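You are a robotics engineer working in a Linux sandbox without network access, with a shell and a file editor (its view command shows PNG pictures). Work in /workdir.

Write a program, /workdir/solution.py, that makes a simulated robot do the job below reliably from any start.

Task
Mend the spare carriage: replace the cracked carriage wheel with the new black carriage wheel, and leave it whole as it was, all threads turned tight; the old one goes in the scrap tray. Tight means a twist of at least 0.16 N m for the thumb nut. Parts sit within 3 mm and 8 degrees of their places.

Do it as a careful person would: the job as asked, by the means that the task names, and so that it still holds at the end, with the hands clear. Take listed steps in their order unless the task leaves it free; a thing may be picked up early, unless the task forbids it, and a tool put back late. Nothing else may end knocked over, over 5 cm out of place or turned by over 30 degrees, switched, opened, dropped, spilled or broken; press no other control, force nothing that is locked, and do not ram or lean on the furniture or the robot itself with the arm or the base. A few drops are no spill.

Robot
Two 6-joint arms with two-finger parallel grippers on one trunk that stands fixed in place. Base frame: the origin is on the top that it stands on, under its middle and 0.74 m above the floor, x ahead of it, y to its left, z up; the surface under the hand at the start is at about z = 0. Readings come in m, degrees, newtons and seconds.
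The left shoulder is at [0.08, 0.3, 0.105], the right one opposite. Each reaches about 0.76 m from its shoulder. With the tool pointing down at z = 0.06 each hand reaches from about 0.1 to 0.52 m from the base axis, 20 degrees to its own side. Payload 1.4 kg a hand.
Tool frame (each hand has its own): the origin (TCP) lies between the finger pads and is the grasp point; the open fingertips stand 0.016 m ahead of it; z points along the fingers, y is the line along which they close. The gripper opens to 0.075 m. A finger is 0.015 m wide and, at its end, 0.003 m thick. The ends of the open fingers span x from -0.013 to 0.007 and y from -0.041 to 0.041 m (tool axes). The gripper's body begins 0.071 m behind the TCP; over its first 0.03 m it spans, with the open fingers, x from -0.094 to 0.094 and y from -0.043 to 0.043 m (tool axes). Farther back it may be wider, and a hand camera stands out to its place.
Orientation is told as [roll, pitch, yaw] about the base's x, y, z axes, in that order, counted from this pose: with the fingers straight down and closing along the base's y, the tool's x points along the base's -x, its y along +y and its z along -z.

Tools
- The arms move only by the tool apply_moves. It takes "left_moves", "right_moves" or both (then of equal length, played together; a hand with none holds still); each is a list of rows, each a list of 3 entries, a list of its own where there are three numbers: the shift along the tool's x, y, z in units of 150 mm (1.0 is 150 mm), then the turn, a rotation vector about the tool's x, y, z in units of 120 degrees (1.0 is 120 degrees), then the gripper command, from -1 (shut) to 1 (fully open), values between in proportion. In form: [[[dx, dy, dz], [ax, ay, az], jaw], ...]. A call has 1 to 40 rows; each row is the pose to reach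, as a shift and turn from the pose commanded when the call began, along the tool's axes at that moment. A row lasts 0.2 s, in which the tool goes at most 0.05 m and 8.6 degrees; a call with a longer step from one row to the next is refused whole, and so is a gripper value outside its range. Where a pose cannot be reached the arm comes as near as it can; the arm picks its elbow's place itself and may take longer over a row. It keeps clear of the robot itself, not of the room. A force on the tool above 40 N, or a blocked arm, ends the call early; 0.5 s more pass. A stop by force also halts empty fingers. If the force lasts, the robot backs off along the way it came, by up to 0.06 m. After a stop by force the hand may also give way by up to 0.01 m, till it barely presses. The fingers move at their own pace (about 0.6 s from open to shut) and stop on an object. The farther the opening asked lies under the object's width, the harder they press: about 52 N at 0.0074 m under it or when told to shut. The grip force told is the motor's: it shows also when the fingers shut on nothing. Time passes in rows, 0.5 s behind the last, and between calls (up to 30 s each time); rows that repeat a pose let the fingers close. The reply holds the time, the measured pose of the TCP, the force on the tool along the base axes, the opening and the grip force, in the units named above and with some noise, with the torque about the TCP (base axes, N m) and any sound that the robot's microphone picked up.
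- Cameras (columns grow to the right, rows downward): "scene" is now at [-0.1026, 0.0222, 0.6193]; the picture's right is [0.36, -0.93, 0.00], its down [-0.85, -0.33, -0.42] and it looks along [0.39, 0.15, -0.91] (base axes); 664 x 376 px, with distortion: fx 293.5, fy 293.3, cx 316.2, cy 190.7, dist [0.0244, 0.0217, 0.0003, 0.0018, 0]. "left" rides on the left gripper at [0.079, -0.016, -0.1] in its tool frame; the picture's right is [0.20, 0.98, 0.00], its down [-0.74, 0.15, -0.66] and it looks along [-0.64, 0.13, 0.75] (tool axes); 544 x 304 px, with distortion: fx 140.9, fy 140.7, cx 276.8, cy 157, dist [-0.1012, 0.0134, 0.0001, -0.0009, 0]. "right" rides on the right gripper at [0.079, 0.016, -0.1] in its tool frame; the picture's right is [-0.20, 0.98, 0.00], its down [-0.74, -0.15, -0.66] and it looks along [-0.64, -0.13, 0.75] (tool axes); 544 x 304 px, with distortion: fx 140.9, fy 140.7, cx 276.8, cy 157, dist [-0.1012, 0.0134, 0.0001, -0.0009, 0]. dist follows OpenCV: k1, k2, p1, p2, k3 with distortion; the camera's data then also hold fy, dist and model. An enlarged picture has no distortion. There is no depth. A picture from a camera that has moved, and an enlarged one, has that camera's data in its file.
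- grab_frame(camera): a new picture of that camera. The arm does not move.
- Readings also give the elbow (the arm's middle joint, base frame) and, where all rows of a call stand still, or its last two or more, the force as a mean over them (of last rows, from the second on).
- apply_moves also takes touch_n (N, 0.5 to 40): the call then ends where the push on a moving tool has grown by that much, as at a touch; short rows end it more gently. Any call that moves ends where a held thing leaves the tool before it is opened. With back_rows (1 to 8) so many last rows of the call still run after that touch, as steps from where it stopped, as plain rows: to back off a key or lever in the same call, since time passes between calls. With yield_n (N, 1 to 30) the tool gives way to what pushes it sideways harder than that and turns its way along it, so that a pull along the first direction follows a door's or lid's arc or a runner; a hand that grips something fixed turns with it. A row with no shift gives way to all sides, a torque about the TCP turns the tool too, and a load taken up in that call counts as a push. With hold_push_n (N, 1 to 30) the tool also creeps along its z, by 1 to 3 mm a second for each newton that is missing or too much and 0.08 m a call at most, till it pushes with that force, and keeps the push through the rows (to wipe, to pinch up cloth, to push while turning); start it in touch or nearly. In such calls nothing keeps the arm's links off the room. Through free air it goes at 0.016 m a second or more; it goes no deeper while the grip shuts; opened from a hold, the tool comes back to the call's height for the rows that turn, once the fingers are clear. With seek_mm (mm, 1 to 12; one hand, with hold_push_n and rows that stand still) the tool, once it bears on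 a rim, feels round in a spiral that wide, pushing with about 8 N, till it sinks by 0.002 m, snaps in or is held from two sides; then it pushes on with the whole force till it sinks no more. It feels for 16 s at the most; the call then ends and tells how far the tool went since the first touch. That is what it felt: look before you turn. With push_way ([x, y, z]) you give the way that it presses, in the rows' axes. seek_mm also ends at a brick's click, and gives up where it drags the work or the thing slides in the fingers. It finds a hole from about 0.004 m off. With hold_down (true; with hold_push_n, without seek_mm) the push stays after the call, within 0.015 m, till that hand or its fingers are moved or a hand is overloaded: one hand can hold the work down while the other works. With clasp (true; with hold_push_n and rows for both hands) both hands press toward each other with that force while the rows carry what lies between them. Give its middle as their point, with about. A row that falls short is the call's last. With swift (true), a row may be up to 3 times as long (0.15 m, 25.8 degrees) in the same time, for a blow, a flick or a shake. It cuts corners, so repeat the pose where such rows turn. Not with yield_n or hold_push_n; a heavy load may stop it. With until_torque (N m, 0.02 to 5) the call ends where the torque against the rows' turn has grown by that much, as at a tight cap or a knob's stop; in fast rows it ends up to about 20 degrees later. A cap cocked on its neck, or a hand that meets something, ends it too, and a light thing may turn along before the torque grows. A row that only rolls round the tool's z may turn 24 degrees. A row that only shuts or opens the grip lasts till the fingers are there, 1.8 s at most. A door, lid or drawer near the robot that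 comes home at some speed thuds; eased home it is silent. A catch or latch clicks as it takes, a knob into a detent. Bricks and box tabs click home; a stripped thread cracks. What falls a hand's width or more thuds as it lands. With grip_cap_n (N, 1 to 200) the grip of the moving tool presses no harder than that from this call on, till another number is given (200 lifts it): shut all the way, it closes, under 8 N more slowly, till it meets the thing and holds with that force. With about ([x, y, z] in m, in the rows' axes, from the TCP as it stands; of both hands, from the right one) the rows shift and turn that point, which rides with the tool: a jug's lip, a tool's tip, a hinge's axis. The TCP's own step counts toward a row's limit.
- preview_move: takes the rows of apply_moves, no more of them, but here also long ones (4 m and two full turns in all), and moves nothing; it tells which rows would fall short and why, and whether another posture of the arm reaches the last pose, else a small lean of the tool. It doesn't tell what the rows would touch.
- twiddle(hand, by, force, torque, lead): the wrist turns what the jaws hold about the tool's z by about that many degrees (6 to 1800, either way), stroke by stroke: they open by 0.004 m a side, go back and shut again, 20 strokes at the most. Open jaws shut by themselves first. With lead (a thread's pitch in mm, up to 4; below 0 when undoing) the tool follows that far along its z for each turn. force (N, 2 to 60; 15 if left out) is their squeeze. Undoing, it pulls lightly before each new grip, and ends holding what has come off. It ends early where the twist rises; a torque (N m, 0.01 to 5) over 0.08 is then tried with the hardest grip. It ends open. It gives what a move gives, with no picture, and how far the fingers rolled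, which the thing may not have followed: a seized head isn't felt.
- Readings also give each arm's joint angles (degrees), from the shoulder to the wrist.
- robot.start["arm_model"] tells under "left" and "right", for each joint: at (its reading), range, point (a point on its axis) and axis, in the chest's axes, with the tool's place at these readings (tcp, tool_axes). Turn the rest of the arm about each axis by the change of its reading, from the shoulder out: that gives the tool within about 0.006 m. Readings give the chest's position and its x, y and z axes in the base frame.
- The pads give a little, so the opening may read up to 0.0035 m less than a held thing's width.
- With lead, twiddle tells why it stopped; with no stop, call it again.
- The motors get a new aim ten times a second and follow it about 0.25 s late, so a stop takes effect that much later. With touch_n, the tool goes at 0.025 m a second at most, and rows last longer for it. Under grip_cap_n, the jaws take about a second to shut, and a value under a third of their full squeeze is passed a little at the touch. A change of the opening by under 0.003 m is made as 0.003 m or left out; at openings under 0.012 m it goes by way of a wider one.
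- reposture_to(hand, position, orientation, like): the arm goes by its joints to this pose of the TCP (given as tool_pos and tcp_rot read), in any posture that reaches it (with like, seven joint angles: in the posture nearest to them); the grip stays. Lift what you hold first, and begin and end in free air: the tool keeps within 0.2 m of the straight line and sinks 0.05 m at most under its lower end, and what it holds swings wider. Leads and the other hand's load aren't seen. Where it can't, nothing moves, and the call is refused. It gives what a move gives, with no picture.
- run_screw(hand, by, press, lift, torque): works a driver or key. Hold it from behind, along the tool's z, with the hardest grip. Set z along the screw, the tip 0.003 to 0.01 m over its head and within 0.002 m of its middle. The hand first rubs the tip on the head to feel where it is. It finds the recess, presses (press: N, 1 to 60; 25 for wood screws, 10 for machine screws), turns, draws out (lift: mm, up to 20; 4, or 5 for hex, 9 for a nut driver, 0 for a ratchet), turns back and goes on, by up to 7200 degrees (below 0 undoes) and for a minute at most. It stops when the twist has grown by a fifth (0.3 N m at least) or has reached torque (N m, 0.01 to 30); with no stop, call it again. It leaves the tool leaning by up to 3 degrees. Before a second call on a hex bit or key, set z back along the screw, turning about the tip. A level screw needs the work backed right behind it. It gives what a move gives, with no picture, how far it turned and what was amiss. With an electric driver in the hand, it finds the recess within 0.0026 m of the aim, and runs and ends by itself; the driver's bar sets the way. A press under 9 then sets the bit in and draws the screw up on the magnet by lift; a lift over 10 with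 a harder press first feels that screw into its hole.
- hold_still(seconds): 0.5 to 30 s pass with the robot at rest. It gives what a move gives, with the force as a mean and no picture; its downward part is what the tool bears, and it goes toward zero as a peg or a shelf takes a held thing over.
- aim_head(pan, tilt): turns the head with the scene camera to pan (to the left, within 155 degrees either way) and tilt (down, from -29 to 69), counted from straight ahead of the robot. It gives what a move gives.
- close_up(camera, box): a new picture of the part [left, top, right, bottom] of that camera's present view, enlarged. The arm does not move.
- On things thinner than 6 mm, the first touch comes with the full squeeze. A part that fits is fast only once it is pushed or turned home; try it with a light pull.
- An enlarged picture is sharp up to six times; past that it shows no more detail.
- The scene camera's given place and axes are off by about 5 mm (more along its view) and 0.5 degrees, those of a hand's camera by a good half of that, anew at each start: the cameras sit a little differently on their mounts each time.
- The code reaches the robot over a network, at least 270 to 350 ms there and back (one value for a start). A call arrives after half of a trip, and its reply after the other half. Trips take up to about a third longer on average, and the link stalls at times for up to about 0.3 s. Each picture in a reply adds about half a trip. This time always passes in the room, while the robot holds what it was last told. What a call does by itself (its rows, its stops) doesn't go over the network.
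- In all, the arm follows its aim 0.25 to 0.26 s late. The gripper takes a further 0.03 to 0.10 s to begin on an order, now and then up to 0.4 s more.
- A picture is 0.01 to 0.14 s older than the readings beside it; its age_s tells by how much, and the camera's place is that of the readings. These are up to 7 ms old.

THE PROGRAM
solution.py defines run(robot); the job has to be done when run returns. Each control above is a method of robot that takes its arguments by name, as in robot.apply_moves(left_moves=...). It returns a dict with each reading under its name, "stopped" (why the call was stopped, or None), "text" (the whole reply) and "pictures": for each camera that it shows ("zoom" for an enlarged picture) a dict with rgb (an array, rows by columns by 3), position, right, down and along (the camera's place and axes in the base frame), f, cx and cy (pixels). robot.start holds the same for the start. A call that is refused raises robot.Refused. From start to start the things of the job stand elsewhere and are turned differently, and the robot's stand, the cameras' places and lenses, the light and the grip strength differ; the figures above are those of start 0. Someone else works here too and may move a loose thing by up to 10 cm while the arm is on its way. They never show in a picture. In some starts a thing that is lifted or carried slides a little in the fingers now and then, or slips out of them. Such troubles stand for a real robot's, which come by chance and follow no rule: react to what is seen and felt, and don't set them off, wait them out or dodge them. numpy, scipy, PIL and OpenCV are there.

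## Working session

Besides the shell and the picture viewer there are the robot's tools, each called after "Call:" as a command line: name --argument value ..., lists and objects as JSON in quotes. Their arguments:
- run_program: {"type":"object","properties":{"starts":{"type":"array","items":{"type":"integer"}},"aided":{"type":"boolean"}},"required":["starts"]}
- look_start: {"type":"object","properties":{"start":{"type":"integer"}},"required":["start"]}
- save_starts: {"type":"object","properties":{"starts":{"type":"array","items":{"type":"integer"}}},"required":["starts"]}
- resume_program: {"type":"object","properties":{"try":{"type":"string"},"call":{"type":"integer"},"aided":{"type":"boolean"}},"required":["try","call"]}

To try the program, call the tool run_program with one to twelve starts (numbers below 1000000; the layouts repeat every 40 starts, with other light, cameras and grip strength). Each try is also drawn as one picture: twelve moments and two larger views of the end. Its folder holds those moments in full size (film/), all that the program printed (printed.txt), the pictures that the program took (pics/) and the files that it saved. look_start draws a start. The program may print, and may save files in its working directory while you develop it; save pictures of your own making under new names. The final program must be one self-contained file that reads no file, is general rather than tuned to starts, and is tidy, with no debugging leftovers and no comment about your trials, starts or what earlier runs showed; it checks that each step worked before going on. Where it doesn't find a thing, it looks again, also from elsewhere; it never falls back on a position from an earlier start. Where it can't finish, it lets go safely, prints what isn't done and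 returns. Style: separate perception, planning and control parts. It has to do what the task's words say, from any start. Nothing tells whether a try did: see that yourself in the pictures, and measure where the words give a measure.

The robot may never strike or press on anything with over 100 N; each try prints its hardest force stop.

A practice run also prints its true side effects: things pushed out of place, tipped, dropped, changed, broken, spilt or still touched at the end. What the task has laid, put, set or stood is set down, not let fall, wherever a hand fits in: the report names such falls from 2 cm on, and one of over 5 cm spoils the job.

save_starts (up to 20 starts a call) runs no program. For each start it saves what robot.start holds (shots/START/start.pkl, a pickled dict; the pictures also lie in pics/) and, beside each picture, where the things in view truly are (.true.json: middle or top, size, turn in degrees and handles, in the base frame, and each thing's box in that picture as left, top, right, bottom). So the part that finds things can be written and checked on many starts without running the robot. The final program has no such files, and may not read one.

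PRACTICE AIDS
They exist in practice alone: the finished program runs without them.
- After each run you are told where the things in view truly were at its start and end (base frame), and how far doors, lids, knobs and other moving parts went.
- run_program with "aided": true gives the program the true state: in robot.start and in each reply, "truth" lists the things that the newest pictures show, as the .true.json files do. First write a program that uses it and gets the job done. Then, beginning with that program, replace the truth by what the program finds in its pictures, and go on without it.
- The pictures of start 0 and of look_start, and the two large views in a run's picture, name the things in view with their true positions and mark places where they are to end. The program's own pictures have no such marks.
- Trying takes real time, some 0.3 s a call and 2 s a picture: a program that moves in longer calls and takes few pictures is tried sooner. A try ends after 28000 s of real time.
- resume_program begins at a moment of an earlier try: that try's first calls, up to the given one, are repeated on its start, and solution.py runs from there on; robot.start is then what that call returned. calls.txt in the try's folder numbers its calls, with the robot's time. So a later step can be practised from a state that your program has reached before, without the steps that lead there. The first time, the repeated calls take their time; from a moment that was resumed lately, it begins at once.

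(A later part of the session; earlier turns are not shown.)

```bash
cd /workdir; cat src/i_job.py src/g_arm.py
```

```text
# ======================================================================
# The job
# ======================================================================

class Job:
    """Takes the carriage apart, swaps the wheel and builds it up again."""

    MOST_TROUBLES, MOST_ALIKE = 10, 4
    PANS, TILTS = (0, 30, -30), (58, 68, 44)

    def __init__(self, robot):
        self.robot, self.bench = robot, Bench()
        left, right = Arm(robot, "left"), Arm(robot, "right")
        self.workers = [Worker(self.bench, left, right), Worker(self.bench, right, left)]
        self.overviews, self.reserved, self.viewing_yaws = [], [], itertools.cycle((0, 60, -60))

    def nearest_first(self, pose):
        return sorted(self.workers, key=lambda worker: np.linalg.norm(pose[:2, 3] - worker.arm.chain.foot))

    def engage(self, worker):
        for other in self.workers:
            if other is not worker:
                other.rest()
        worker.arm.calibrate()
        return worker

    # ---- looking round

    def overview(self, pan, tilt):
        self.robot.aim_head(pan=pan, tilt=tilt)
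        picture = Picture(self.robot.grab_frame(camera="scene")["pictures"]["scene"])
        body = [entry for worker in self.workers for entry in worker.arm.chain.body(worker.arm.joints)]
        self.overviews = self.overviews[-5:] + [Overview(picture, picture.pose, body)]
        return self.overviews[-1]

    def viewpoints(self):
        """Overviews with the arms raised, then with the head lower and higher, then with each arm swung aside."""
        for tilt, pan in itertools.product(self.TILTS, self.PANS):
            for worker in self.workers:
                worker.rest()
            yield self.overview(pan, tilt)
        for worker in self.workers:
            side = np.sign(worker.arm.chain.foot[1])
            self.engage(worker).travel(worker.arm.tool_at(worker.arm.chain.aloft(-70.0 * side)))
            yield self.overview(45 * side, self.TILTS[0])
            worker.rest()

    def spot_things(self, view, parts):
        """Look for the carriage and for lost parts in the newest overview; True once all are found."""
        bench = self.bench
        if bench.carriage is None:
            found = view.find(self.robot, CARRIAGE_KIND, [])
            if found is None:
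                return False
            bench.set_carriage(found[1], palest_post(found[0]))
        for part in parts:
            if part.place == "lost":
                found = view.find(self.robot, part.kind, bench.things(), part.pose)
                if found is not None:
                    part.place, part.pose = "table", found[1]
        return all(part.place != "lost" for part in parts)

    def map_room(self):
        self.bench.room = Room(self.overviews, self.bench.things())

    def survey(self):
        """Find the carriage, the tray and the new wheel, map the room round them, and keep a place for the top plate."""
        bench = self.bench
        wanted = [bench.tray, bench.new_wheel]
        for pan in self.PANS:
            self.spot_things(self.overview(pan, self.TILTS[0]), wanted)
        self.map_room()
        for worker in self.workers:
            worker.arm.calibrate()
        for count, view in enumerate(self.viewpoints(), 1):
            if self.spot_things(view, wanted) and count >= len(self.PANS):
                break
        else:
            raise Trouble("the carriage, the scrap tray or the new wheel is not found")
        self.map_room()
        self.workers = self.nearest_first(bench.carriage)
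        transfer = self.plan_transfer(bench.top_plate, "table", self.workers[0], self.workers[0])
        self.reserved = [] if transfer is None else placed(TOP_PLATE, transfer.end)

    def leads(self, part):
        """Spots where a lost part may lie, each with how far from it, the likeliest first."""
        bench, last, hints = self.bench, part.pose[:3, 3], []
        yield last, 0.06
        for count, view in enumerate(self.viewpoints(), 1):
            found = view.find(self.robot, part.kind, bench.things(), part.pose)
            if found is not None:
                yield found[1][:3, 3], 0.03
            for spot in view.spots(part.kind, bench.things(), 2):
                hints += [spot] * all(np.linalg.norm(spot - hint) > 0.03 for hint in hints)
            if count == len(self.PANS):
                wide = [(bench.carriage[:3, 3], 0.1), (bench.tray.pose[:3, 3], 0.06), (last, 0.1)]
                yield from sorted(wide + [(hint, 0.035) for hint in hints], key=lambda lead: np.linalg.norm(lead[0] - last))

    def search(self, part):
        """Find a lost thing again: the tray from afar, a part from close by, as it may lie anyhow."""
        if part.place != "lost":
            return
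        if part is self.bench.tray:
            if any(self.spot_things(view, [part]) for view in self.viewpoints()):
                return
        else:
            for spot, reach in self.leads(part):
                yaw = next(self.viewing_yaws)
                for worker in self.nearest_first(shift(*spot)):
                    vantage = worker.planner(part).vantage(spot, yaw)
                    if vantage is not None:
                        self.engage(worker).look_for(part, spot, reach, vantage)
                        break
                if part.place != "lost":
                    return
        raise Trouble(f"the {part.kind.name} is not found")

    # ---- choosing an arm and a way

    def plan_transfer(self, part, place, worker, taker):
        bench, planner = self.bench, worker.planner(part)
        if place == "carriage":
            ends = planner.ways_to_hold(bench.carriage @ part.seat)
            costs = np.zeros(len(ends))
        elif place == "tray":
            ends, costs = planner.places_in_tray()
        else:
            ends, costs = planner.places_on_table(taker.arm, bench.shunned + (self.reserved if part.kind.round else []))
        if not ends:
            return None
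        if worker.part is part:
            return planner.delivery(inverse(worker.hold), ends, costs, place == "carriage")
        return planner.transfer(planner.ways_to_hold(bench.pose_of(part)), ends, costs, place == "carriage")

    def next_move(self, part, goal):
        """The worker, the transfer and the place for a part's next move toward a goal.

        It goes to the table first if it lies astray, is to be gripped afresh, or has to pass to the other arm.
        """
        taker = self.nearest_first(self.bench.tray.pose if goal == "tray" else self.bench.carriage)[0]
        for place in ["table"] if part.place in ("astray", "hand") else [goal, "table"]:
            plans = []
            for worker in [worker for worker in self.workers if worker.part is part] or self.workers:
                transfer = self.plan_transfer(part, place, worker, taker)
                if transfer is not None:
                    plans.append((transfer.cost + 3.0 * len(plans), worker, transfer, place))
                    if transfer.cost < 3.0:
                        break
            if plans:
                return min(plans, key=lambda plan: plan[0])[1:]
        if part.place == "astray":
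            part.place = "lost"
        raise Trouble(f"no arm can bring the {part.kind.name} to the {goal}")

    def turner(self, nut):
        """A worker that can turn a nut, and its strokes."""
        for worker in self.workers:
            strokes = worker.planner(nut).strokes()
            if strokes is not None:
                return self.engage(worker), strokes
        raise Trouble("no arm can turn the thumb nut")

    # ---- steps; each can be taken up again from wherever it broke off

    def bring(self, part, goal):
        """Move a part to its seat on the carriage, into the tray, or to a free place on the table."""
        for _ in range(5):
            self.search(self.bench.tray)
            self.search(part)
            if part.place == goal:
                return
            worker, transfer, place = self.next_move(part, goal)
            if worker.part is not part:
                self.engage(worker).take(part, transfer)
            if place == "carriage":
                worker.fit_on(transfer.end)
            else:
                worker.set_down(transfer.end, place)
        raise Trouble(f"the {part.kind.name} does not get to the {goal}")

    def remove(self, part):
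        self.search(part)
        if part.kind is NUT_KIND and part.place == "carriage":
            worker, strokes = self.turner(part)
            worker.unscrew(part, strokes)
        self.bring(part, "table")

    def scrap(self, part):
        self.bring(part, "tray")

    def install(self, part):
        self.bring(part, "carriage")
        if part.kind is NUT_KIND:
            worker, strokes = self.turner(part)
            worker.screw_down(part, strokes)

    def withdraw(self):
        """Put down whatever is still held, and take the hands clear."""
        for worker in self.workers:
            worker.recover()
            if worker.part is not None:
                self.bring(worker.part, "table")
            worker.rest()

    def steps(self):
        bench = self.bench
        stack = [bench.spacer, bench.top_plate]
        return ([(self.remove, part) for part in bench.nuts + stack[::-1]] + [(self.scrap, bench.cracked_wheel)]
                + [(self.install, part) for part in [bench.new_wheel] + stack + bench.nuts])

    def carry_out(self, step, part):
        """Do a step. A nut that has fallen out of reach under the top plate is fetched once that is off."""
        nuts = self.bench.nuts
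        if not self.persist(step, part):
            return step == self.remove and part in nuts and part.place == "lost"
        return part is not self.bench.top_plate or step != self.remove or all(self.persist(step, nut) for nut in nuts)

    def persist(self, step, *parts):
        """Do a step; after trouble, get the hands clear and take it up again. False if it cannot be done."""
        troubles = collections.Counter()
        while sum(troubles.values()) < self.MOST_TROUBLES and self.MOST_ALIKE not in troubles.values():
            try:
                for worker in self.workers if troubles else ():
                    worker.recover()
                step(*parts)
                return True
            except (Trouble, self.robot.Refused) as trouble:
                troubles[str(trouble)] += 1
                self.note(trouble)
        return False

    def note(self, trouble):
        print("Trouble:", trouble)

    def run(self):
        """Do the job; gives what is left undone."""
        undone = ["mend the carriage"]
        if self.persist(self.survey):
            steps = itertools.dropwhile(lambda step: self.carry_out(*step), self.steps())
            undone = [f"{step.__name__} the {part.kind.name}" for step, part in steps]
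        return undone + ([] if self.persist(self.withdraw) else ["take the hands clear"])


def run(robot):
    undone = Job(robot).run()
    print("Not done: " + "; ".join(undone) if undone else "The carriage is mended.")


# ======================================================================
# Control: one arm
# ======================================================================

class Trouble(Exception):
    """A step did not work."""


class Drift:
    """Learns how far the tool truly lies from where it is read.

    A Gaussian process: offsets of the joints, the tool and the base, a part that
    varies smoothly with the posture, and a part that fades as the joints move on.
    """

    JOINT_OFFSETS = np.array([1.0, 1.5, 1.5, 2.0, 2.0, 4.0])
    BY_POSTURE = np.diag(spread(1.2 * MM, 0.2) ** 2)
    FADING = np.diag(spread(0.6 * MM, 0.1) ** 2)
    POSTURE_SPAN = np.array([30.0, 25.0, 35.0, 35.0, 30.0, 80.0])
    MEMORY = 90

    def __init__(self, chain):
        self.chain, self.records, self.travel = chain, [], 0.0

    def causes(self, joints):
        """What each of the steady offsets does to the tool's pose."""
        pose, slopes = self.chain.pose_and_slopes(joints)
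        tool = np.zeros_like(slopes)
        tool[..., :3, :3] = tool[..., 3:, 3:] = pose[..., :3, :3]
        base = np.zeros_like(slopes[..., :3]) + np.eye(6)[:, :3] * 6 * MM
        return np.concatenate([slopes * self.JOINT_OFFSETS, tool * spread(2 * MM, 0.7), base], -1)

    def nearness(self, joints):
        return np.exp(-0.5 * (((self.joints - joints[..., None, :]) / self.POSTURE_SPAN) ** 2).sum(-1))

    def freshness(self, travel):
        return np.exp(-np.abs(self.travels - np.asarray(travel)[..., None]) / 25.0)

    def add(self, joints, error, covariance):
        self.records = self.records[1 - self.MEMORY:] + [(joints, self.travel, error, covariance)]
        self.joints, self.travels, errors, covariances = (np.array(column) for column in zip(*self.records))
        causes = np.vstack(self.causes(self.joints))
        matrix = (causes @ causes.T + np.kron(self.nearness(self.joints), self.BY_POSTURE)
                  + np.kron(self.freshness(self.travels), self.FADING)
                  + linalg.block_diag(*(covariances + np.diag(spread(0.1 * MM, 0.05) ** 2))))
        weights = np.linalg.solve(matrix, errors.ravel())
        self.offsets, self.weights = causes.T @ weights, weights.reshape(-1, 6)

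    def error(self, joints):
        if not self.records:
            return np.zeros(np.shape(joints))
        return (self.causes(joints) @ self.offsets + self.nearness(joints) @ self.weights @ self.BY_POSTURE
                + self.freshness(self.travel) @ self.weights @ self.FADING)


class Arm:
    """Moves one arm in true poses, making up for its joints' friction and its readings' drift."""

    FULL_OPENING, SHUT = 0.075, 0.0
    ROW_SHIFT, ROW_TURN, CALL_ROWS = 0.046, 8.3, 40
    JOINT_PACES = np.array([0.35, 0.3, 0.4, 0.5, 0.8, 1.0])

    def __init__(self, robot, side):
        self.robot, self.side, self.chain = robot, side, Chain(robot.start, side)
        self.drift, self.joints = Drift(self.chain), self.chain.rest
        self.take_reading(robot.start)
        self.aim, self.jaw, self.in_step = self.read, 1.0, False
        self.play, self.sag = np.zeros(6), np.zeros(6)
        self.wide = Picture(robot.start["pictures"][side])
        self.mount, self.calibrated = inverse(self.read) @ self.wide.pose, False
        self.rest = self.chain.aloft(bearing(self.read[:2, 3] - self.chain.foot))

    # ---- state

    def take_reading(self, reply):
        def value(name):
            return reply[self.side + "_" + name]

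        self.stopped = reply.get("stopped")
        self.read = frame(Rotation.from_euler("xyz", value("tcp_rot"), degrees=True).as_matrix() @ FINGERS_DOWN,
                          value("tool_pos"))
        self.angles = [float(angle) for angle in value("joint angles")]
        joints = self.chain.joints_for(self.read, np.array(self.angles)[self.chain.moving])[0]
        self.drift.travel += np.abs(joints - self.joints).sum()
        self.joints, self.opening, self.twist = joints, value("opening"), value("torque")[2]

    @property
    def tool(self):
        """The true pose of the tool, as far as it is known."""
        return corrected(self.read, self.drift.error(self.joints))

    @property
    def camera(self):
        return self.tool @ self.mount

    def tool_at(self, joints):
        return corrected(self.chain.pose(joints), self.drift.error(joints))

    def joints_for(self, tool, seed=None, **options):
        """The joint readings that bring the tool truly to a pose, and how far they fall short."""
        joints, short = self.chain.joints_for(tool, seed, **options)
        for _ in range(2 if self.drift.records else 0):
            joints, short = self.chain.joints_for(corrected(tool, -self.drift.error(joints)), joints, **options)
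        return joints, short

    def postures_for(self, tools):
        """Postures for a series of poses, each reached from the one before."""
        postures = [self.joints]
        for first in range(0, len(tools), 4):
            postures += list(self.joints_for(np.array(tools[first:first + 4]), postures[-1])[0])
        return postures[1:]

    def lag(self, joints):
        """How far each joint trails its command; it grows with the weight that the joint bears."""
        reach = np.linalg.norm(self.chain.pose(joints)[:2, 3] - self.chain.foot)
        shoulder, elbow = (np.interp(reach, (0.2, 0.33, 0.43, 0.55), lags)
                           for lags in ((0.7, 0.97, 1.22, 1.6), (0.75, 0.8, 1.05, 1.1)))
        return np.array([0.38, shoulder, elbow, 0.75, 0.6, 0.7])

    # ---- commands: lists of joint postures, one a row

    def lead(self, postures):
        """Commands that take the joints through postures, each ahead of its joint by the joint's lag."""
        commands, last, lag = [], self.joints, self.lag(postures[-1])
        for joints in postures:
            self.play = np.clip(self.play + 8.0 * (joints - last), -lag, lag)
            commands.append(joints + self.play)
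            last = joints
        return commands

    def paced(self, postures, pace):
        """The way through postures in rows in which the wrist turns by 'pace' at most, the heavy joints by less."""
        way = np.array([self.joints, *postures])
        times = np.r_[0.0, np.cumsum((np.abs(np.diff(way, axis=0)) / (pace * self.JOINT_PACES)).max(1))]
        rows = np.linspace(0.0, times[-1], int(times[-1]) + 2)[1:]
        return np.array([np.interp(rows, times, angles) for angles in way.T]).T

    def tremor(self, end, rows, first=None):
        """Commands that shake off the joints' friction with a fading tremor at a posture, or on the way to it."""
        first = end if first is None else first
        sizes = np.linspace(2.8, 0.7, rows) * (-1) ** np.arange(rows)
        sizes[0] /= 2
        shares = np.minimum(1.0, np.arange(1, rows + 1) / (0.6 * rows))
        swing, self.play = self.lag(end) * (1, 1, -1, -1, 1, 1), np.zeros(6)
        return [first + share * (end - first) + size * swing for share, size in zip(shares, sizes)] + [end]

    def send(self, commands, opening=None, **options):
        """Set the fingers, then play the commands. False if the robot stopped early."""
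        if len(commands) and not self.in_step:
            if opening is not None:
                self.send([], opening)
            self.get_in_step()
        poses, last, pace = [], self.aim, 3 if options.get("swift") else 1
        if opening is not None:
            self.jaw = float(np.clip(2 * opening / self.FULL_OPENING - 1, -1, 1))
            poses.append(last)
        for pose in self.chain.pose(np.array(commands) + self.sag) if len(commands) else ():
            distance, angle = gap(last, pose)
            parts = int(max(distance / self.ROW_SHIFT, angle / self.ROW_TURN) / pace) + 1
            poses += [between(last, pose, k / parts) for k in range(1, parts + 1)]
            last = pose
        for first in range(0, len(poses), self.CALL_ROWS):
            batch = poses[first:first + self.CALL_ROWS]
            twists = [to_twist(inverse(self.aim) @ pose).round(7) for pose in batch]
            moves = [[(twist[:3] / 0.15).tolist(), (np.degrees(twist[3:]) / 120).tolist(), self.jaw] for twist in twists]
            reply = self.robot.apply_moves(**{self.side + "_moves": moves}, **options)
            self.take_reading(reply)
            self.aim = batch[-1]
            if self.stopped or "out of reach" in reply["text"]:
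                self.aim, self.play, self.in_step = self.read, np.zeros(6), False
                return not self.stopped and first + self.CALL_ROWS >= len(poses)
        return True

    def get_in_step(self):
        """Give the arm an absolute command where it stands, so that later relative ones are exact."""
        aim = self.read
        angles = Rotation.from_matrix(aim[:3, :3] @ FINGERS_DOWN).as_euler("xyz", degrees=True)
        try:
            self.take_reading(self.robot.reposture_to(hand=self.side, position=aim[:3, 3].tolist(),
                                                      orientation=angles.tolist(), like=self.angles))
        except self.robot.Refused:
            return
        self.aim, self.in_step = aim, not self.stopped

    # ---- moves

    def move(self, commands, opening=None, **options):
        """A move that is meant to run to its end."""
        if not self.send(commands, opening, **options):
            raise Trouble(self.stopped or "a pose is out of reach")

    def line(self, tool, pace=6 * MM, start=None):
        """Postures along a straight line; 'pace' is the way of one row."""
        start = self.tool if start is None else start
        distance, angle = gap(start, tool)
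        rows = int(max(distance / pace, angle / 6.0)) + 1
        return self.postures_for([between(start, tool, k / rows) for k in range(1, rows + 1)])

    def glide(self, tool, pace=6 * MM, start=None, opening=None):
        self.move(self.lead(self.line(tool, pace, start)), opening)

    def settle(self, tool, rows=12):
        """In free air, go to a pose and come to rest there; learns how the joints hang back."""
        postures = self.line(tool)
        self.move(self.lead(postures) + self.tremor(postures[-1], rows))
        miss = postures[-1] - self.joints
        if np.abs(miss).max() > 2.0:
            self.in_step = False
        else:
            self.sag = np.clip(self.sag + 0.35 * np.clip(miss, -0.6, 0.6), -1.5, 1.5)

    def press(self, tool, start, rows=20):
        """Tremble on the way to a pose that may lie beyond what the hand touches."""
        first, end = self.postures_for([start, tool])
        self.move(self.tremor(end, rows, first))

    # ---- the hand camera

    def close_up(self, points, margin=10):
        """An enlarged picture round points given in the camera's frame."""
        points = points[points[:, 2] > 0.25 * np.linalg.norm(points, axis=1)]
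        if not len(points):
            raise Trouble("the thing to look at is out of the hand camera's view")
        return close_up(self.robot, self.side, self.wide, points, margin)

    def calibrate(self):
        """Find how the camera sits on the hand from the fingertips' outlines."""
        if not self.calibrated:
            guess = inverse(self.mount)
            tips = np.array([(0.0, side * self.opening / 2, z) for side in (1, -1) for z in (-10 * MM, FINGERTIP)])
            fit = Fit(self.close_up(moved(guess, tips), 14), make_fingertips(self.opening), guess, spread(4 * MM, 0.3))
            if fit.solve(30, scales=(0.96, 1.0, 1.04)).share > 0.85:
                self.mount, self.calibrated = inverse(fit.pose), True

    def learn_pose(self, fit, thing, doubt=np.zeros(6)):
        """Take in a fit of a thing whose pose is known up to a doubt: it tells where the tool truly is."""
        tool = thing @ inverse(fit.pose) @ inverse(self.mount)
        lever = moved(inverse(thing), tool[:3, 3])
        spreading = np.kron(np.eye(2), thing[:3, :3]) @ np.block(
            [[np.eye(3), np.cross(np.eye(3), lever).T], [np.zeros((3, 3)), np.eye(3)]])
        covariance = 2.0 * fit.covariance + np.diag(doubt ** 2)
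        self.drift.add(self.joints, pose_error(tool, self.read), spreading @ covariance @ spreading.T)
```

```bash
cd /workdir; grep -n "STOP" runs/018_start71/log.txt | head -3; n=$(grep -n "STOP" runs/018_start71/log.txt | head -1 | cut -d: -f1); sed -n "$((n-45)),$((n+8))p" runs/018_start71/log.txt | cut -c1-220; ls runs/018_start71 | head -20; cat src/f_plan.py src/e_kin.py
```

```text
286: 263  565.2      !! STOP apply_moves stopped in row 5 (left hand): the force on the tool passed its limit at 40 N (the readings are from after the stop); the commanded pose is now the measured one
290: 266  569.7      !! STOP apply_moves stopped in row 8 (left hand): the force on the tool passed its limit at 40 N (the readings are from after the stop); the commanded pose is now the measured one
294: 269  573.3      !! STOP apply_moves stopped in row 4 (left hand): the force on the tool passed its limit at 40 N (the readings are from after the stop); the commanded pose is now the measured one
 222  485.2  > remove  spacer(carriage 0.0)
 222  485.2    > rest right
 222  485.2    > take left spacer(carriage 0.0) T(cost 0.9 lean 0 end [350.0 470.0 0.0 h30 t0.0])
 222  485.2      > close_in left spacer(carriage 0.0) [0.0 0.0 18.5 h180 t0.0] [379.2 217.0 32.0 h-15 t0.0]
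 222  485.2        > travel left [379.2 217.0 97.5 h165 t0.0] 0.033
 224  491.2        fit carriage 0.96 180 d [ 0.7 -1.8 -2.2] [-0.3  0.5  0.2] sd [0.3 0.1 0.4] [0.4 0.5 0.2]
 226  493.4        fit carriage 0.98 177 d [-0.2 -0.8 -1. ] [-0.1  0.4 -0.2] sd [0.3 0.1 0.4] [0.4 0.5 0.2]
 227  498.5        settled [-0.6  1.2  0.6] [-0.2 -0.1 -0. ] sag [ 0.1  0.  -0.5  0.1  0.1  0.1]
 229  499.8      fit spacer 1.00 23 d [0.4 0.  0.9] [0.2 1.3 0. ] sd [1.  0.3 1.8] [0.8 1.9 0. ]
 230  499.8      fit carriage 0.96 137 d [-0.2  0.4 -0.5] [0.1 0.2 0.1] sd [0.3 0.1 0.4] [0.5 0.5 0.2]
 230  499.8      height 51.7 read 50.6
 232  502.4      fit carriage 0.97 141 d [0.4 0.8 0.3] [0.3 0.1 0.2] sd [0.3 0.1 0.4] [0.5 0.5 0.2]
 232  502.4      height 57.3 read 57.0
 232  502.4      pulled True tool [380.0 217.1 57.7 h165 t0.0] F [-1.1, 0.3, -2.6] T 0.0 o 14.0
 233  506.5    > set_down left [350.0 470.0 0.0 h30 t0.0] table
 233  506.5      > travel left [348.8 469.3 63.4 h-150 t1.4]
 235  511.4      fit spacer 1.00 57 d [ 0.   0.1 -0.1] [ 0.1 -0.   0. ] sd [0.3 0.1 0.4] [0.6 0.6 0. ]
 235  511.4      hold [-1.4 -0.0 18.5 h-180 t1.3] part [-241.4 160.3 47.1 h75 t0.2] o 14.0 F [-0.3, 0.2, 2.3]
 237  516.8      settled [0.1 0.4 0.3] [-0.1  0.2  0. ] sag [ 0.1 -0.  -0.4 -0.   0.1  0.1]
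 240  521.3      released [351.0 470.2 -1.5 h30 t0.3] tool [349.7 469.2 15.3 h-150 t1.7] F [1.3, 2.4, 5.2] T 0.01 o 33.0
 240  521.3      > rise left 0.02
 242  523.1      fit spacer 0.99 95 d [ 0.6 -0.2  0.4] [ 0.1  0.8 -0. ] sd [0.2 0.1 0.4] [0.4 0.6 0. ]
 242  523.1  > scrap  cracked wheel(carriage 0.0)
 242  523.1    > rest right
 242  523.1    > take left cracked wheel(carriage 0.0) T(cost 4.7 lean 35 end [659.1 326.7 4.0 h33 t0.0])
 242  523.1      > close_in left cracked wheel(carriage 0.0) [-8.4 0.0 18.0 h180 t35.0] [379.3 216.4 20.0 h-15 t0.0]
 242  523.1        > travel left [371.2 218.5 97.0 h165 t35.0] 0.054
 242  523.1          > rise left 0.02157 0.005
 245  531.7        fit carriage 0.91 187 d [ 1.4  0.5 -2.7] [-0.   0.6 -0.1] sd [0.4 0.2 0.4] [0.3 0.3 0.2]
 247  534.0        fit carriage 0.85 174 d [-0.9 -0.9 -0.8] [-0.   0.5  0.1] sd [0.4 0.2 0.3] [0.2 0.2 0.2]
 248  539.1        settled [0.7 0.3 0. ] [-0.1  0.  -0. ] sag [ 0.2 -0.1 -0.3 -0.   0.2  0.1]
 250  540.8      fit crackedwheel 0.75 39 d [1.8 0.  2.4] [-0.5  0.4 -0. ] sd [0.9 0.2 0.3] [0.3 0.5 0. ]
 251  540.8      fit carriage 0.71 129 d [2.5 1.7 1.1] [ 0.4  0.  -0. ] sd [0.6 0.1 0.3] [0.2 0.2 0.2]
 252  540.8      fit carriage 0.71 129 d [2.4 1.7 1.1] [ 0.3  0.  -0. ] sd [0.6 0.1 0.3] [0.2 0.2 0.2]
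 252  540.8      height 36.9 read 47.0
 254  544.0      fit carriage 0.70 129 d [2.3 2.1 1.9] [ 0.3 -0.   0.1] sd [0.5 0.1 0.3] [0.2 0.2 0.2]
 255  544.0      fit carriage 0.70 129 d [2.3 2.1 1.8] [0.4 0.  0.1] sd [0.5 0.1 0.3] [0.2 0.2 0.2]
 255  544.0      height 41.1 read 51.9
 255  544.0      pulled True tool [371.8 219.4 42.9 h165 t35.2] F [0.4, 0.1, -3.9] T 0.0 o 35.7
 256  549.6    > set_down left [659.1 326.7 4.0 h33 t0.0] tray
 256  549.6      > travel left [651.1 321.3 64.6 h-148 t35.4]
 258  554.7      fit crackedwheel 0.88 63 d [-0.4  0.   0.1] [-0.4 -0.1 -0. ] sd [0.8 0.1 0.2] [0.3 0.3 0. ]
 258  554.7      hold [-9.2 -0.2 15.4 h180 t35.3] part [83.6 264.9 53.9 h76 t1.0] o 35.7 F [-5.1, -1.1, 3.1]
 259  554.7      fit scraptray 1.00 73 d [ 18.5 -18.    7.4] [-0.8  0.1 -0.4] sd [0.4 0.2 0.2] [0.4 0.2 0.3]
 261  562.1      settled [-23.5   1.   -6.8] [ 0.1  0.6 -0. ] sag [ 0.2 -0.1 -0.3 -0.   0.2  0.1]
 263  565.2      !! STOP apply_moves stopped in row 5 (left hand): the force on the tool passed its limit at 40 N (the readings are from after the stop); the commanded pose is now the measured one
 263  565.2  !! TROUBLE stopped in row 5 (left hand): the force on the tool passed its limit at 40 N (the readings are from after the stop); the commanded pose is now the measured one
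 263  565.2  > recover left
 264  566.2    > rise left 0.0302 0.003
 266  569.7      !! STOP apply_moves stopped in row 8 (left hand): the force on the tool passed its limit at 40 N (the readings are from after the stop); the commanded pose is now the measured one
 266  569.7  !! TROUBLE stopped in row 8 (left hand): the force on the tool passed its limit at 40 N (the readings are from after the stop); the commanded pose is now the measured one
 266  569.7  > recover left
 267  570.7    > rise left 0.03272 0.003
 269  573.3      !! STOP apply_moves stopped in row 4 (left hand): the force on the tool passed its limit at 40 N (the readings are from after the stop); the commanded pose is now the measured one
calls.txt
f0003_scene.jpg
f0004_scene.jpg
f0005_scene.jpg
f0008_scene.jpg
f0011_scene.jpg
f0208_topplate.jpg
f0214_topplate.jpg
f0222_topplate.jpg
f0229_spacer.jpg
f0235_spacer.jpg
f0242_spacer.jpg
f0250_crackedwheel.jpg
f0251_carriage.jpg
f0252_carriage.jpg
f0254_carriage.jpg
f0255_carriage.jpg
f0258_crackedwheel.jpg
f0259_scraptray.jpg
film


# ======================================================================
# Planning: grips, places and routes
# ======================================================================
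# Far places are reached with the fingers leaning outward, about the line along
# which they close; the pads then still lie flat on an upright part.

LEANS = (0, 5, 10, 15, 20, 25, 30, 35, 40, -10, -20)
MOST_LEAN, ANY_LEAN = 40, sorted(range(-170, 181, 10), key=abs)
YAWS = np.arange(-135, 136, 15)
OVER_POSTS = POST_TOP + 14 * MM


def grip_on(kind, lean, turn=0.0):
    """The tool's pose in a part's frame."""
    angle = np.radians(lean)
    depth = kind.point[2] - kind.tip - 6 * MM * abs(np.sin(angle))
    beyond = depth / np.cos(angle) if abs(lean) <= MOST_LEAN else 3 * MM
    return upright(kind.point, turn) @ spin("y", -lean) @ frame(FINGERS_DOWN) @ shift(z=beyond - FINGERTIP)


def excess_lean(grip):
    """By how much a part stays tipped when it is set down with a grip that leans too far for the table."""
    lean = np.degrees(np.arctan2(grip[0, 2], -grip[2, 2]))
    return round(lean - np.clip(lean, -MOST_LEAN, MOST_LEAN))


def raised(pose, height):
    return shift(z=height) @ pose


def rise_for(pose, on_post):
    """How far a part is lifted straight up from a pose."""
    return max(OVER_POSTS - pose[2, 3], 0.024) if on_post else 0.04


def finger_points(opening):
    """Points on the fingers' outsides, from the tips up."""
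    sections = ((16, -6, 6, 3), (3, -16, 8, 6), (-11, -27, 9, 8.5), (-35, -48, 10, 16), (-60, -70, 12, 25))
    return np.array([(x * MM, side * (opening / 2 + thick * MM), z * MM) for z, x0, x1, thick in sections
                     for x in np.linspace(x0, x1, 3) for side in (1, -1)])


def body_points():
    """Points on the hand's body and camera."""
    grids = [np.linspace(low, high, np.ceil((high - low) / (0.025, 0.025, 0.06)).astype(int)[k] + 1)[:, k]
             for low, high in ((box.hull.min(0), box.hull.max(0)) for box in HAND_BODY[:2]) for k in range(3)]
    return np.array([point for box in (grids[:3], grids[3:]) for point in itertools.product(*box)])


BODY_POINTS = body_points()


class Boxes:
    """The pieces of a model as boxes, to keep clear of."""

    def __init__(self, model):
        spans = [(piece.hull.min(0), piece.hull.max(0), at) for piece, at in model if len(piece.hull)]
        self.into = [inverse(at @ frame(pos=(low + high) / 2)) for low, high, at in spans]
        self.halves = [(high - low) / 2 for low, high, _ in spans]

    def clearance(self, points):
        least = np.full(points.shape[:-1], 1.0)
        for into, half in zip(self.into, self.halves):
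            out = np.abs(moved(into, points)) - half
            least = np.minimum(least, np.linalg.norm(np.maximum(out, 0), axis=-1) + np.minimum(out.max(-1), 0))
        return least


def shortfall(clearance, wanted):
    """By what share the least clearance of each set of points falls short of the wanted one."""
    return np.maximum(0.0, 1.0 - clearance.min(-1) / wanted)


class Transfer:
    """How an arm is to move a part: its grip, and the part's poses at the start and at the end."""

    def __init__(self, cost, grip, start, end):
        self.cost, self.grip, self.start, self.end = cost, grip, start, end


class Strokes:
    """How a nut is to be turned: with what lean, and between which headings (the first is the lower)."""

    def __init__(self, lean, low, high):
        self.lean, self.low, self.high, self.middle = lean, low, high, (low + high) / 2
        self.grip = grip_on(NUT_KIND, lean)


class Planner:
    """Plans for one arm that handles a part (or none), while the other arm rests."""

    def __init__(self, bench, arm, other, part=None):
        self.bench, self.arm, self.part = bench, arm, part
        self.boxes = Boxes(bench.things(without=part, hollow=True) + TRUNK)
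        bones, tool = other.chain.bones(other.rest), other.chain.pose(other.rest)
        self.other = spatial.cKDTree(np.vstack([np.linspace(a, b, 6) for a, b in zip(bones, bones[1:])]
                                               + [moved(tool, BODY_POINTS[::4]), tool[None, :3, 3]]))

    def outward(self, pose):
        return bearing(pose[:2, 3] - self.arm.chain.foot)

    def crowding(self, joints, points):
        """How near the arm comes to the room and to the other arm; 'points' are those of its hand."""
        wrist = self.arm.chain.bones(joints)[:, 3:]
        room = self.bench.room
        near_room = np.concatenate([room.clearance(points), room.clearance(wrist) - LINK_RADIUS], 1)
        near_arm = np.concatenate([self.other.query(points[:, ::3])[0], self.other.query(wrist)[0] - LINK_RADIUS], 1)
        return 1.5 * shortfall(near_room, 0.03) + 20.0 * shortfall(near_arm - LINK_RADIUS, 0.03) ** 2

    def grip_costs(self, poses, grip, on_post):
        """The cost of holding the part with a grip at each pose and above it; infinite if that cannot be."""
        tools = np.array(poses) @ grip
        joints, short = self.arm.joints_for(tools, margin=3.0)
        above = self.arm.joints_for(raised(tools, rise_for(poses[0], on_post) - 8 * MM), joints, margin=1.0)[1]
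        costs, good = np.full(len(tools), np.inf), (short < 0.3 * MM) & (above < 0.3 * MM)
        if good.any():
            tools, joints = tools[good], joints[good]
            body, fingers = moved(tools, BODY_POINTS), moved(tools, finger_points(self.part.kind.opening))
            near_body = np.minimum(self.boxes.clearance(body), body[..., 2])
            over_support = 6 * MM * UP * (self.part.place == "astray")
            near_fingers = self.boxes.clearance(fingers[:, 12:] if on_post else fingers + over_support)
            costs[good] = (8.0 * shortfall(near_body, 0.02) ** 2 + 8.0 * shortfall(near_fingers, 0.01) ** 2
                           + self.crowding(joints, np.concatenate([body, fingers], 1)) + (joints[:, -1] / 90.0) ** 2
                           + np.where(np.minimum(near_body.min(1), near_fingers.min(1) + 3 * MM) < 3 * MM, np.inf, 0.0))
            for balked in self.bench.balked:
                costs[good] += 6.0 * np.exp(-((pose_error(tools, balked) / spread(0.03, 35.0)) ** 2).sum(1))
        return costs

    def ways_to_hold(self, pose, yaws=YAWS):
        """A round part may be thought of as turned any way; a tipped one as long as its y stays about level."""
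        if not self.part.kind.round:
            return [pose]
        if tilt(pose) < 0.01:
            return [upright(pose[:3, 3], self.outward(pose) + yaw) for yaw in yaws]
        ways = [turned_like(pose, spin("y", 90)) @ spin("z", turn) for turn in range(0, 360, 15)]
        return [way for way in ways if abs(way[2, 1]) < 0.2]

    def transfer(self, starts, ends, extra_costs, to_post):
        """The best way from one of the start poses to one of the end poses, or None."""
        best, kind = None, self.part.kind
        leans = ANY_LEAN if kind.round and self.part.place == "astray" else LEANS
        for lean, turn in itertools.product(leans, (0,) if kind.round else (0, 180)):
            grip = grip_on(kind, lean, turn)
            cost = 0.3 * (min(abs(lean), MOST_LEAN) / 10.0) ** 2 + abs(excess_lean(grip)) / 4.0
            if best is not None and cost > best.cost:
                continue
            taking = self.grip_costs(starts, grip, self.part.place == "carriage")
            way = self.delivery(grip, ends, extra_costs, to_post) if np.isfinite(taking).any() else None
            if way is not None and (best is None or cost + taking.min() + way.cost < best.cost):
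                best = Transfer(cost + taking.min() + way.cost, grip, starts[np.argmin(taking)], way.end)
        return best

    def delivery(self, grip, ends, extra_costs, to_post):
        """The best of the end poses for the part when it is held with a grip, or None."""
        ends = np.array(ends) @ self.part.kind.tipped(0 if to_post else excess_lean(grip))
        costs = self.grip_costs(ends, grip, to_post) + extra_costs
        return Transfer(costs.min(), grip, None, ends[np.argmin(costs)]) if np.isfinite(costs.min()) else None

    def vantage(self, spot, yaw):
        """A pose of the tool, with about that yaw, from which its camera looks down on a spot; or None."""
        height = 0.03 if self.bench.over_nest([spot], 0.05) else 0.01
        poses, choices = [upright((*spot[:2], height), self.outward(shift(*spot)) + turn) for turn in YAWS], []
        for lean in (-10, 0, 15, 30):
            grip = spin("y", -lean) @ frame(FINGERS_DOWN) @ shift(-0.02, 0.0, -0.1)
            costs = self.grip_costs(poses, grip, False) + ((YAWS - yaw) / 40.0) ** 2 + lean / 15.0
            choices.append((costs.min(), poses[np.argmin(costs)] @ grip))
        cost, tool = min(choices, key=lambda choice: choice[0])
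        return tool if np.isfinite(cost) else None

    def strokes(self):
        """The best lean and span for turning the part, a nut, on its post, or None."""
        seat = self.bench.carriage @ self.part.seat
        poses, choices = self.ways_to_hold(seat), []
        for lean in LEANS[:6]:
            costs = self.grip_costs(poses, grip_on(NUT_KIND, lean), True)
            for steps in (3, 4, 6, 8, 10, 12):
                spans = np.lib.stride_tricks.sliding_window_view(costs, steps + 1)
                totals = 0.6 * spans.mean(1) + 0.4 * spans.max(1) + 0.3 * (lean / 10.0) ** 2 + 24.0 / steps
                choices += [(total, lean, k, k + steps) for k, total in enumerate(totals)]
        cost, lean, low, high = min(choices)
        return Strokes(lean, *(self.outward(seat) + YAWS[[low, high]])) if np.isfinite(cost) else None

    def places_in_tray(self):
        """Poses on the tray's floor, and their costs."""
        offsets = [(x * 22 * MM, y * 14 * MM) for x in (0, -1, 1) for y in (0, -1, 1)]
        ways = [(way, 15.0 * np.hypot(*offset)) for offset in offsets
                for way in self.ways_to_hold(self.bench.tray.pose @ shift(*offset, TRAY_FLOOR), YAWS[5:-5:2])]
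        return [pose for pose, _ in ways], np.array([cost for _, cost in ways])

    def places_on_table(self, taker, shunned):
        """Poses on bare table, handy for the arm that takes the part from there, and their costs."""
        kind, bench = self.part.kind, self.bench
        spots = bench.room.free_spots(0.6 * kind.radius + 0.012)
        costs = 3.0 * np.linalg.norm(spots - bench.carriage[:3, 3], axis=1)
        for arm in (self.arm, taker):
            reach = np.linalg.norm(spots[:, :2] - arm.chain.foot, axis=1)
            costs += (np.maximum(0.0, np.abs(reach - 0.29) - 0.05) / 0.08) ** 2
        spots, costs = spots[costs < 10.0], costs[costs < 10.0]
        any_way = not kind.round or self.part.place in ("astray", "hand")
        turns = np.array((0, -30, 30, -60, 60, -90, 90) if any_way else (0, -45, 45))
        poses = np.tile(np.eye(4), (len(spots), len(turns), 1, 1))
        poses[..., :3, :3] = rotations(np.radians(bearing(spots[:, :2] - taker.chain.foot)[:, None] + turns)[..., None] * UP)
        poses[..., :3, 3] = spots[:, None]
        points = moved(poses, kind.footprint)
        keep_off = Boxes(bench.things(without=self.part) + TRUNK + shunned)
        room = np.minimum(keep_off.clearance(points), bench.room.elbow_room_at(points) + 0.01).min(-1)
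        costs = costs[:, None] + (turns / 60.0) ** 2 + 4.0 * np.maximum(0.0, 1.0 - room / 0.06) ** 2
        costs[room < 0.02] = np.inf
        chosen = []
        for k in np.argsort(costs.min(1))[:np.isfinite(costs.min(1)).sum()]:
            if len(chosen) < 14 and (np.linalg.norm(spots[chosen] - spots[k], axis=1) > 0.035).all():
                chosen.append(k)
        usable = np.isfinite(costs[chosen])
        return list(poses[chosen][usable]), costs[chosen][usable]

    def route(self, goal, opening, load=()):
        """Postures that lead to a pose of the tool, clear of everything; 'load' are points in the tool's frame."""
        arm, points = self.arm, np.vstack([BODY_POINTS, finger_points(opening), np.reshape(load, (-1, 3))])
        ends = np.array([arm.joints, arm.joints_for(goal, lever=0.03)[0]])
        tools, routes = arm.tool_at(ends), []
        for height, pull in itertools.product((0.0, 0.11, 0.15, 0.2), (0.0, 0.06, 0.13)):
            corners, away = tools.copy(), tools[:, :2, 3] - arm.chain.foot
            reach = np.linalg.norm(away, axis=1, keepdims=True)
            corners[:, :2, 3] -= unit(away) * np.clip(reach - max(0.2, reach.max() - 2 * pull), 0.0, 2 * pull)
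            corners[:, 2, 3] = np.maximum(corners[:, 2, 3], height)
            stops = [ends[0], *arm.joints_for(corners, ends, lever=0.03, margin=1.0)[0], ends[1]]
            postures = np.vstack([np.linspace(a, b, self.rows_between(a, b) + 1)[1:] for a, b in zip(stops, stops[1:])]
                                 + [ends[1]])
            swept = moved(arm.tool_at(postures), points)
            near = np.minimum(self.boxes.clearance(swept), swept[..., 2])
            routes.append((0.05 * len(postures) + (6.0 * shortfall(near, 0.02) ** 2 + self.crowding(postures, swept)).sum(),
                           postures))
        return min(routes, key=lambda item: item[0])[1]

    def rows_between(self, a, b):
        distance, angle = gap(self.arm.chain.pose(a), self.arm.chain.pose(b))
        return int(np.ceil(max(distance / 0.02, angle / 7.0, np.abs(a - b).max() / 7.0) - 0.02))


# ======================================================================
# Planning: the arm's chain
# ======================================================================

class Chain:
    """Kinematics of one arm over its six moving joints, in the base frame; takes stacks of postures too."""

    def __init__(self, start, side):
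        model = start["arm_model"][side]
        chest = frame(np.array(start["chest axes"], float).T, start["chest position"])
        self.moving = [i for i, (low, high) in enumerate(model["range"]) if high > low]
        self.rest = np.array(model["at"], float)[self.moving]
        self.low, self.high = np.array(model["range"], float)[self.moving].T
        self.points = moved(chest, model["point"])[self.moving]
        self.axes = unit(np.array(model["axis"])[self.moving] @ chest[:3, :3].T)
        axes = Rotation.from_matrix(np.array(model["tool_axes"]).T).as_matrix()
        self.tool = chest @ frame(axes, model["tcp"])
        self.foot = self.points[0, :2]

    def links(self, joints):
        """How each link has moved from the model's posture, and where its joint is."""
        turns = rotations(self.axes * np.radians(joints - self.rest)[..., None])
        links = np.zeros(turns.shape[:-2] + (4, 4))
        links[..., :3, :3], links[..., 3, 3] = turns, 1.0
        links[..., :3, 3] = self.points - (turns @ self.points[..., None])[..., 0]
        for k in range(1, len(self.axes)):
            links[..., k, :, :] = links[..., k - 1, :, :] @ links[..., k, :, :]
        return links, (links[..., :3, :3] @ self.points[..., None])[..., 0] + links[..., :3, 3]

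    def pose(self, joints):
        return self.links(joints)[0][..., -1, :, :] @ self.tool

    def pose_and_slopes(self, joints):
        """The tool's pose, and its shift (m) and turn (radians) for a degree of each joint."""
        links, points = self.links(joints)
        pose = links[..., -1, :, :] @ self.tool
        axes = (links[..., :3, :3] @ self.axes[..., None])[..., 0]
        slopes = np.concatenate([np.cross(axes, pose[..., None, :3, 3] - points), axes], -1)
        return pose, np.radians(np.swapaxes(slopes, -1, -2))

    def seed(self, target):
        """The model's posture, swung round toward a target."""
        joints = np.zeros(target.shape[:-2] + (1,)) + self.rest
        way = bearing(target[..., :2, 3] - self.foot) - bearing(self.tool[:2, 3] - self.foot)
        joints[..., 0] += wrapped(way) * np.sign(self.axes[0, 2])
        return joints

    def joints_for(self, target, seed=None, lever=0.1, margin=0.0):
        """The joints nearest to a pose, and how far that falls short (turns weighed by 'lever')."""
        low, high, scale = self.low + margin, self.high - margin, np.r_[1, 1, 1, lever, lever, lever]
        joints = np.clip(self.seed(target) if seed is None else np.zeros(target.shape[:-2] + (1,)) + seed, low, high)

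        def step_for(slopes, miss):
            across = np.swapaxes(slopes, -1, -2)
            return np.linalg.solve(across @ slopes + 1e-9 * np.eye(6), across @ miss[..., None])[..., 0]

        for _ in range(25):
            pose, slopes = self.pose_and_slopes(joints)
            miss, slopes = pose_error(target, pose) * scale, slopes * scale[:, None]
            step = step_for(slopes, miss)
            stuck = ((joints <= low) & (step < 0)) | ((joints >= high) & (step > 0))
            if stuck.any():
                step = step_for(slopes * ~stuck[..., None, :], miss)
            size = np.abs(step).max(-1, keepdims=True)
            if size.max() < 2e-3:
                break
            joints = np.clip(joints + step / np.maximum(1.0, size / 25.0), low, high)
        return joints, np.linalg.norm(miss, axis=-1)

    def aloft(self, swing):
        """A raised, drawn-in posture that leaves the table in view, swung round to a heading."""
        return self.joints_for(upright((*self.foot, 0.35), swing) @ shift(0.26) @ spin("y", -50) @ frame(FINGERS_DOWN))[0]

    def bones(self, joints):
        """The ends of the arm's links, from the table to the back of the hand."""
        links, points = self.links(joints)
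        back = (links[..., -1, :, :] @ self.tool @ shift(*BACK_OF_HAND))[..., None, :3, 3]
        return np.concatenate([points, back], -2)

    def body(self, joints):
        """A rough model of the whole arm."""
        ball = unit([p for p in itertools.product((-1, 0, 1), repeat=3) if any(p)])
        bones = self.bones(joints)
        balls = bones[:, None] + LINK_RADIUS * ball
        links = [Piece(np.vstack(ends)) for ends in zip(balls, balls[1:])] + [Piece(bones[2] + ELBOW_RADIUS * ball)]
        return model_of(*links) + placed(model_of(*HAND_BODY), self.pose(joints))
```

```bash
cd /workdir; ls runs/018_start71/film; ls runs/018_start71/*.png; cat dev/trace.py
```

```text
00_0s.png
01_11s.png
02_32s.png
03_64s.png
04_105s.png
05_135s.png
06_204s.png
07_259s.png
08_369s.png
09_459s.png
10_601s.png
11_647s.png
runs/018_start71/film.png
runs/018_start71/room0011.png
runs/018_start71/room0025.png


import pickle, time, traceback
np.set_printoptions(precision=1,suppress=True,linewidth=220)
_LOG=open('log.txt','w'); _S={'calls':0,'t':0.0,'pic':0,'depth':0,'truth':None,'F':{}}
def log(*a):
    print('%4d %6.1f'%(_S['calls'],_S['t']),'  '*_S['depth'],*[round(float(x),3) if isinstance(x,(float,np.floating)) else x for x in a],file=_LOG,flush=True)
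class _Spy:
    def __init__(s,r): s.r=r; s.start=r.start; s.Refused=r.Refused
    def __getattr__(s,name):
        def call(**k):
            _S['calls']+=1
            r=getattr(s.r,name)(**k); _S['t']=r.get('time_s',_S['t'])
            if r.get('truth'): _S['truth']=r['truth']
            for side in ('left','right'):
                if side+'_ft_force' in r: _S['F'][side]=r[side+'_ft_force']
            t=r.get('text',''); 
            if r.get('stopped'): log('!! STOP',name,r['stopped'])
            for l in t.split('\n'):
                if any(w in l.lower() for w in ('sound','heard','thud','crack','click','short')) and 'truth' not in l: log('!! TEXT',l[:200])
            return r
        return call
def _name(x):
    if isinstance(x,Part): return '%s(%s %.1f)'%(x.kind.name,x.place,x.lift*1e3)
    if isinstance(x,Kind): return x.name
    if isinstance(x,Strokes): return 'S%d/%.0f..%.0f'%(x.lean,x.low,x.high)
    if isinstance(x,Transfer): return 'T(cost %.1f lean %d end %s)'%(x.cost,round(np.degrees(np.arctan2(x.grip[0,2],-x.grip[2,2]))),_name(x.end))
    if isinstance(x,np.ndarray) and x.shape==(4,4): return '[%.1f %.1f %.1f h%.0f t%.1f]'%(*(x[:3,3]*1e3),heading(x),min(tilt(x),180-tilt(x)))
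    if isinstance(x,(float,np.floating)): return '%.4g'%x
    if isinstance(x,(int,str,bool)) or x is None: return str(x)
    return ''
def _wrap(cls,name,after=None,enter=True):
    f=getattr(cls,name)
    def g(self,*a,**k):
        if enter: log('>',name,self.arm.side if hasattr(self,'arm') else '',*[n for n in map(_name,a) if n])
        _S['depth']+=enter
        try: r=f(self,*a,**k)
        finally: _S['depth']-=enter
        if after: after(self,r,*a,**k)
        return r
    g.__name__=name; setattr(cls,name,g)
def _save(fit,tag):
    im=np.clip(fit.picture.rgb[:,:,::-1],0,255).astype(np.uint8).copy()
    cs,_=cv2.findContours(fit.covered,cv2.RETR_LIST,cv2.CHAIN_APPROX_SIMPLE); cv2.drawContours(im,cs,-1,(255,0,255),1)
    rows=fit.samples(fit.pose)
    if len(rows):
        px,n=fit.in_picture(rows,fit.pose); off,m=fit.nearest_edges(rows,px,n,2)
        for p,o,k in zip(px,off,m): cv2.circle(im,(int(p[0]*16),int(p[1]*16)),16,(0,255,0) if k>.3 and abs(o)<1.3 else (0,0,255),-1,cv2.LINE_AA,4)
    cv2.putText(im,'%d %s %.2f %d'%(_S['calls'],tag,fit.share,fit.count),(3,im.shape[0]-5),0,0.5,(0,255,255),1)
    cv2.imwrite('f%04d_%s.jpg'%(_S['calls'],tag),im)
_KINDS=(TRAY_KIND,TOP_PLATE_KIND,NUT_KIND,SPACER_KIND,NEW_WHEEL_KIND,CRACKED_WHEEL_KIND); _FITS=[]
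def _fit(self,fit,model,pose,*a,**k):
    tag=next((k.name.replace(' ','')+('' if k.model is model else 'X') for k in _KINDS if k.model[0][0] is model[0][0]),'carriage')
    d=to_twist(inverse(fit.guess)@fit.pose); sd=np.sqrt(np.diag(fit.covariance))
    log('fit',tag,'%.2f'%fit.share,fit.count,*(['q%.2f'%fit.quality()] if tag[-1]=='X' else []),'d',d[:3]*1e3,np.degrees(d[3:]),'sd',sd[:3]*1e3,np.degrees(sd[3:]))
    if fit.share<0.75 or tag not in('carriage','thumbnut'): _save(fit,tag)
def _exam(self,r,robot,kind,spot,known):
    log('examine',kind.name,spot*1e3,'%.2f'%r[0].share,r[0].count,_name(r[1])); _save(r[0],'scene')
def _state(tag):
    def f(self,r,*a,**k):
        arm=self if isinstance(self,Arm) else self.arm
        log(tag,_name(r),'tool',_name(arm.tool),'F',_S['F'].get(arm.side),'T',arm.twist,'o %.1f'%(arm.opening*1e3))
    return f
def _settle(self,r,tool,*a,**k):
    e=pose_error(self.tool,tool); log('settled',e[:3]*1e3,np.degrees(e[3:]),'sag',self.sag)
def _hold(self,r): log('hold',_name(inverse(self.hold)),'part',_name(inverse(self.bench.carriage)@self.arm.tool@self.hold),'o %.1f'%(self.arm.opening*1e3),'F',_S['F'].get(self.arm.side))
def _room(self,r):
    R=self.bench.room; im=np.dstack([np.clip(R.elbow_room*2500,0,255),np.clip(R.distances[...,10]*1500,0,255),(R.distances[...,10]<0)*255]).astype(np.uint8)
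    cv2.imwrite('room%04d.png'%_S['calls'],cv2.resize(im[::-1,::-1],None,fx=4,fy=4,interpolation=0))
def _survey(self,r):
    b=self.bench; log('carriage',_name(b.carriage),'cracked',b.cracked_wheel.seat[:2,3]*1e3,'tray',_name(b.tray.pose),'wheel',_name(b.new_wheel.pose))
    pickle.dump((self.robot.start,b.carriage,b.tray.pose,b.new_wheel.pose,[(v.picture,v.body) for v in self.overviews]) if False else
                dict(carriage=b.carriage,tray=b.tray.pose,wheel=b.new_wheel.pose,dist=b.room.distances.astype(np.float16),elbow=b.room.elbow_room.astype(np.float16)),open('survey.pkl','wb'))
for n in ('take','set_down','fit_on','unscrew','screw_down','close_in','rest','recover','travel','rise'): _wrap(Worker,n)
_wrap(Worker,'tighten',_state('tightened')); _wrap(Worker,'turn',_state('turned'),False); _wrap(Worker,'swing_back',_state('swung'),False); _wrap(Worker,'pull_free',_state('pulled'),False); _wrap(Eye,'height_over_carriage',lambda s,r,p: log('height %.1f read %.1f'%(r*1e3,s.arm.read[2,3]*1e3)),False); _wrap(Worker,'release',_state('released'),False)
_wrap(Worker,'check_hold',_hold,False); _wrap(Arm,'settle',_settle,False); _wrap(Arm,'press',_state('pressed'),False)
_wrap(Arm,'calibrate',lambda s,r: s.calibrated or log('NOT CALIBRATED',s.side),False)
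_wrap(Eye,'fit',_fit,False); _wrap(Eye,'lift_of',lambda s,r,n: log('lift',None if r is None else r*1e3,'believed',n.lift*1e3),False); _wrap(Overview,'examine',_exam,False)
for n in ('remove','scrap','install'): _wrap(Job,n)
def _truths(kind):
    key={'thumb nut':'nut','spacer':'spacer','top plate':'top plate','new wheel':'wheel','cracked wheel':'wheel'}[kind.name]
    return [(t['name'],np.array(t['centre'])*1e3,t.get('tilt')) for t in (_S['truth'] or []) if key in t['name'] and 'centre' in t]
def _seek(s,r,kind,spot,reach):
    log('seek',kind.name,spot*1e3,reach,'->',None if r is None else (moved(r,kind.height/2*UP)*1e3,r[:3,2].round(2).tolist()),'TRUTH',_truths(kind))
_wrap(Eye,'seek',_seek,False); _wrap(Eye,'sees_on_post',lambda s,r,p: log('on post?',r),False); _wrap(Worker,'look_for',lambda s,r,p,*a: log('looked',_name(p),_name(p.pose)))
_wrap(Eye,'follow',lambda s,r,p: log('follow',r,moved(p.pose,p.kind.height/2*UP)*1e3,p.pose[:3,2].round(2).tolist()),False)
_wrap(Job,'survey',_survey); _wrap(Job,'map_room',_room,False); _wrap(Job,'note',lambda s,r,t: log('!! TROUBLE',str(t)),False)
_send=Arm.send; _D=open('sends.txt','w')
def _send2(self,commands,opening=None,**k):
    before=self.joints; r=_send(self,commands,opening,**k)
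    if len(commands) and r:
        import sys
        print(_S['calls'],self.side,sys._getframe(2).f_code.co_name,int(self.jaw==-1),len(commands),*np.r_[before,commands[max(0,len(commands)-3)],commands[-1],self.play,self.sag,self.joints].round(3),file=_D,flush=True)
    return r
Arm.send=_send2
_run=run
def run(robot):
    t=time.process_time()
    try: _run(_Spy(robot))
    except Exception:
        log(traceback.format_exc()); raise
    log('END cpu',time.process_time()-t)
```

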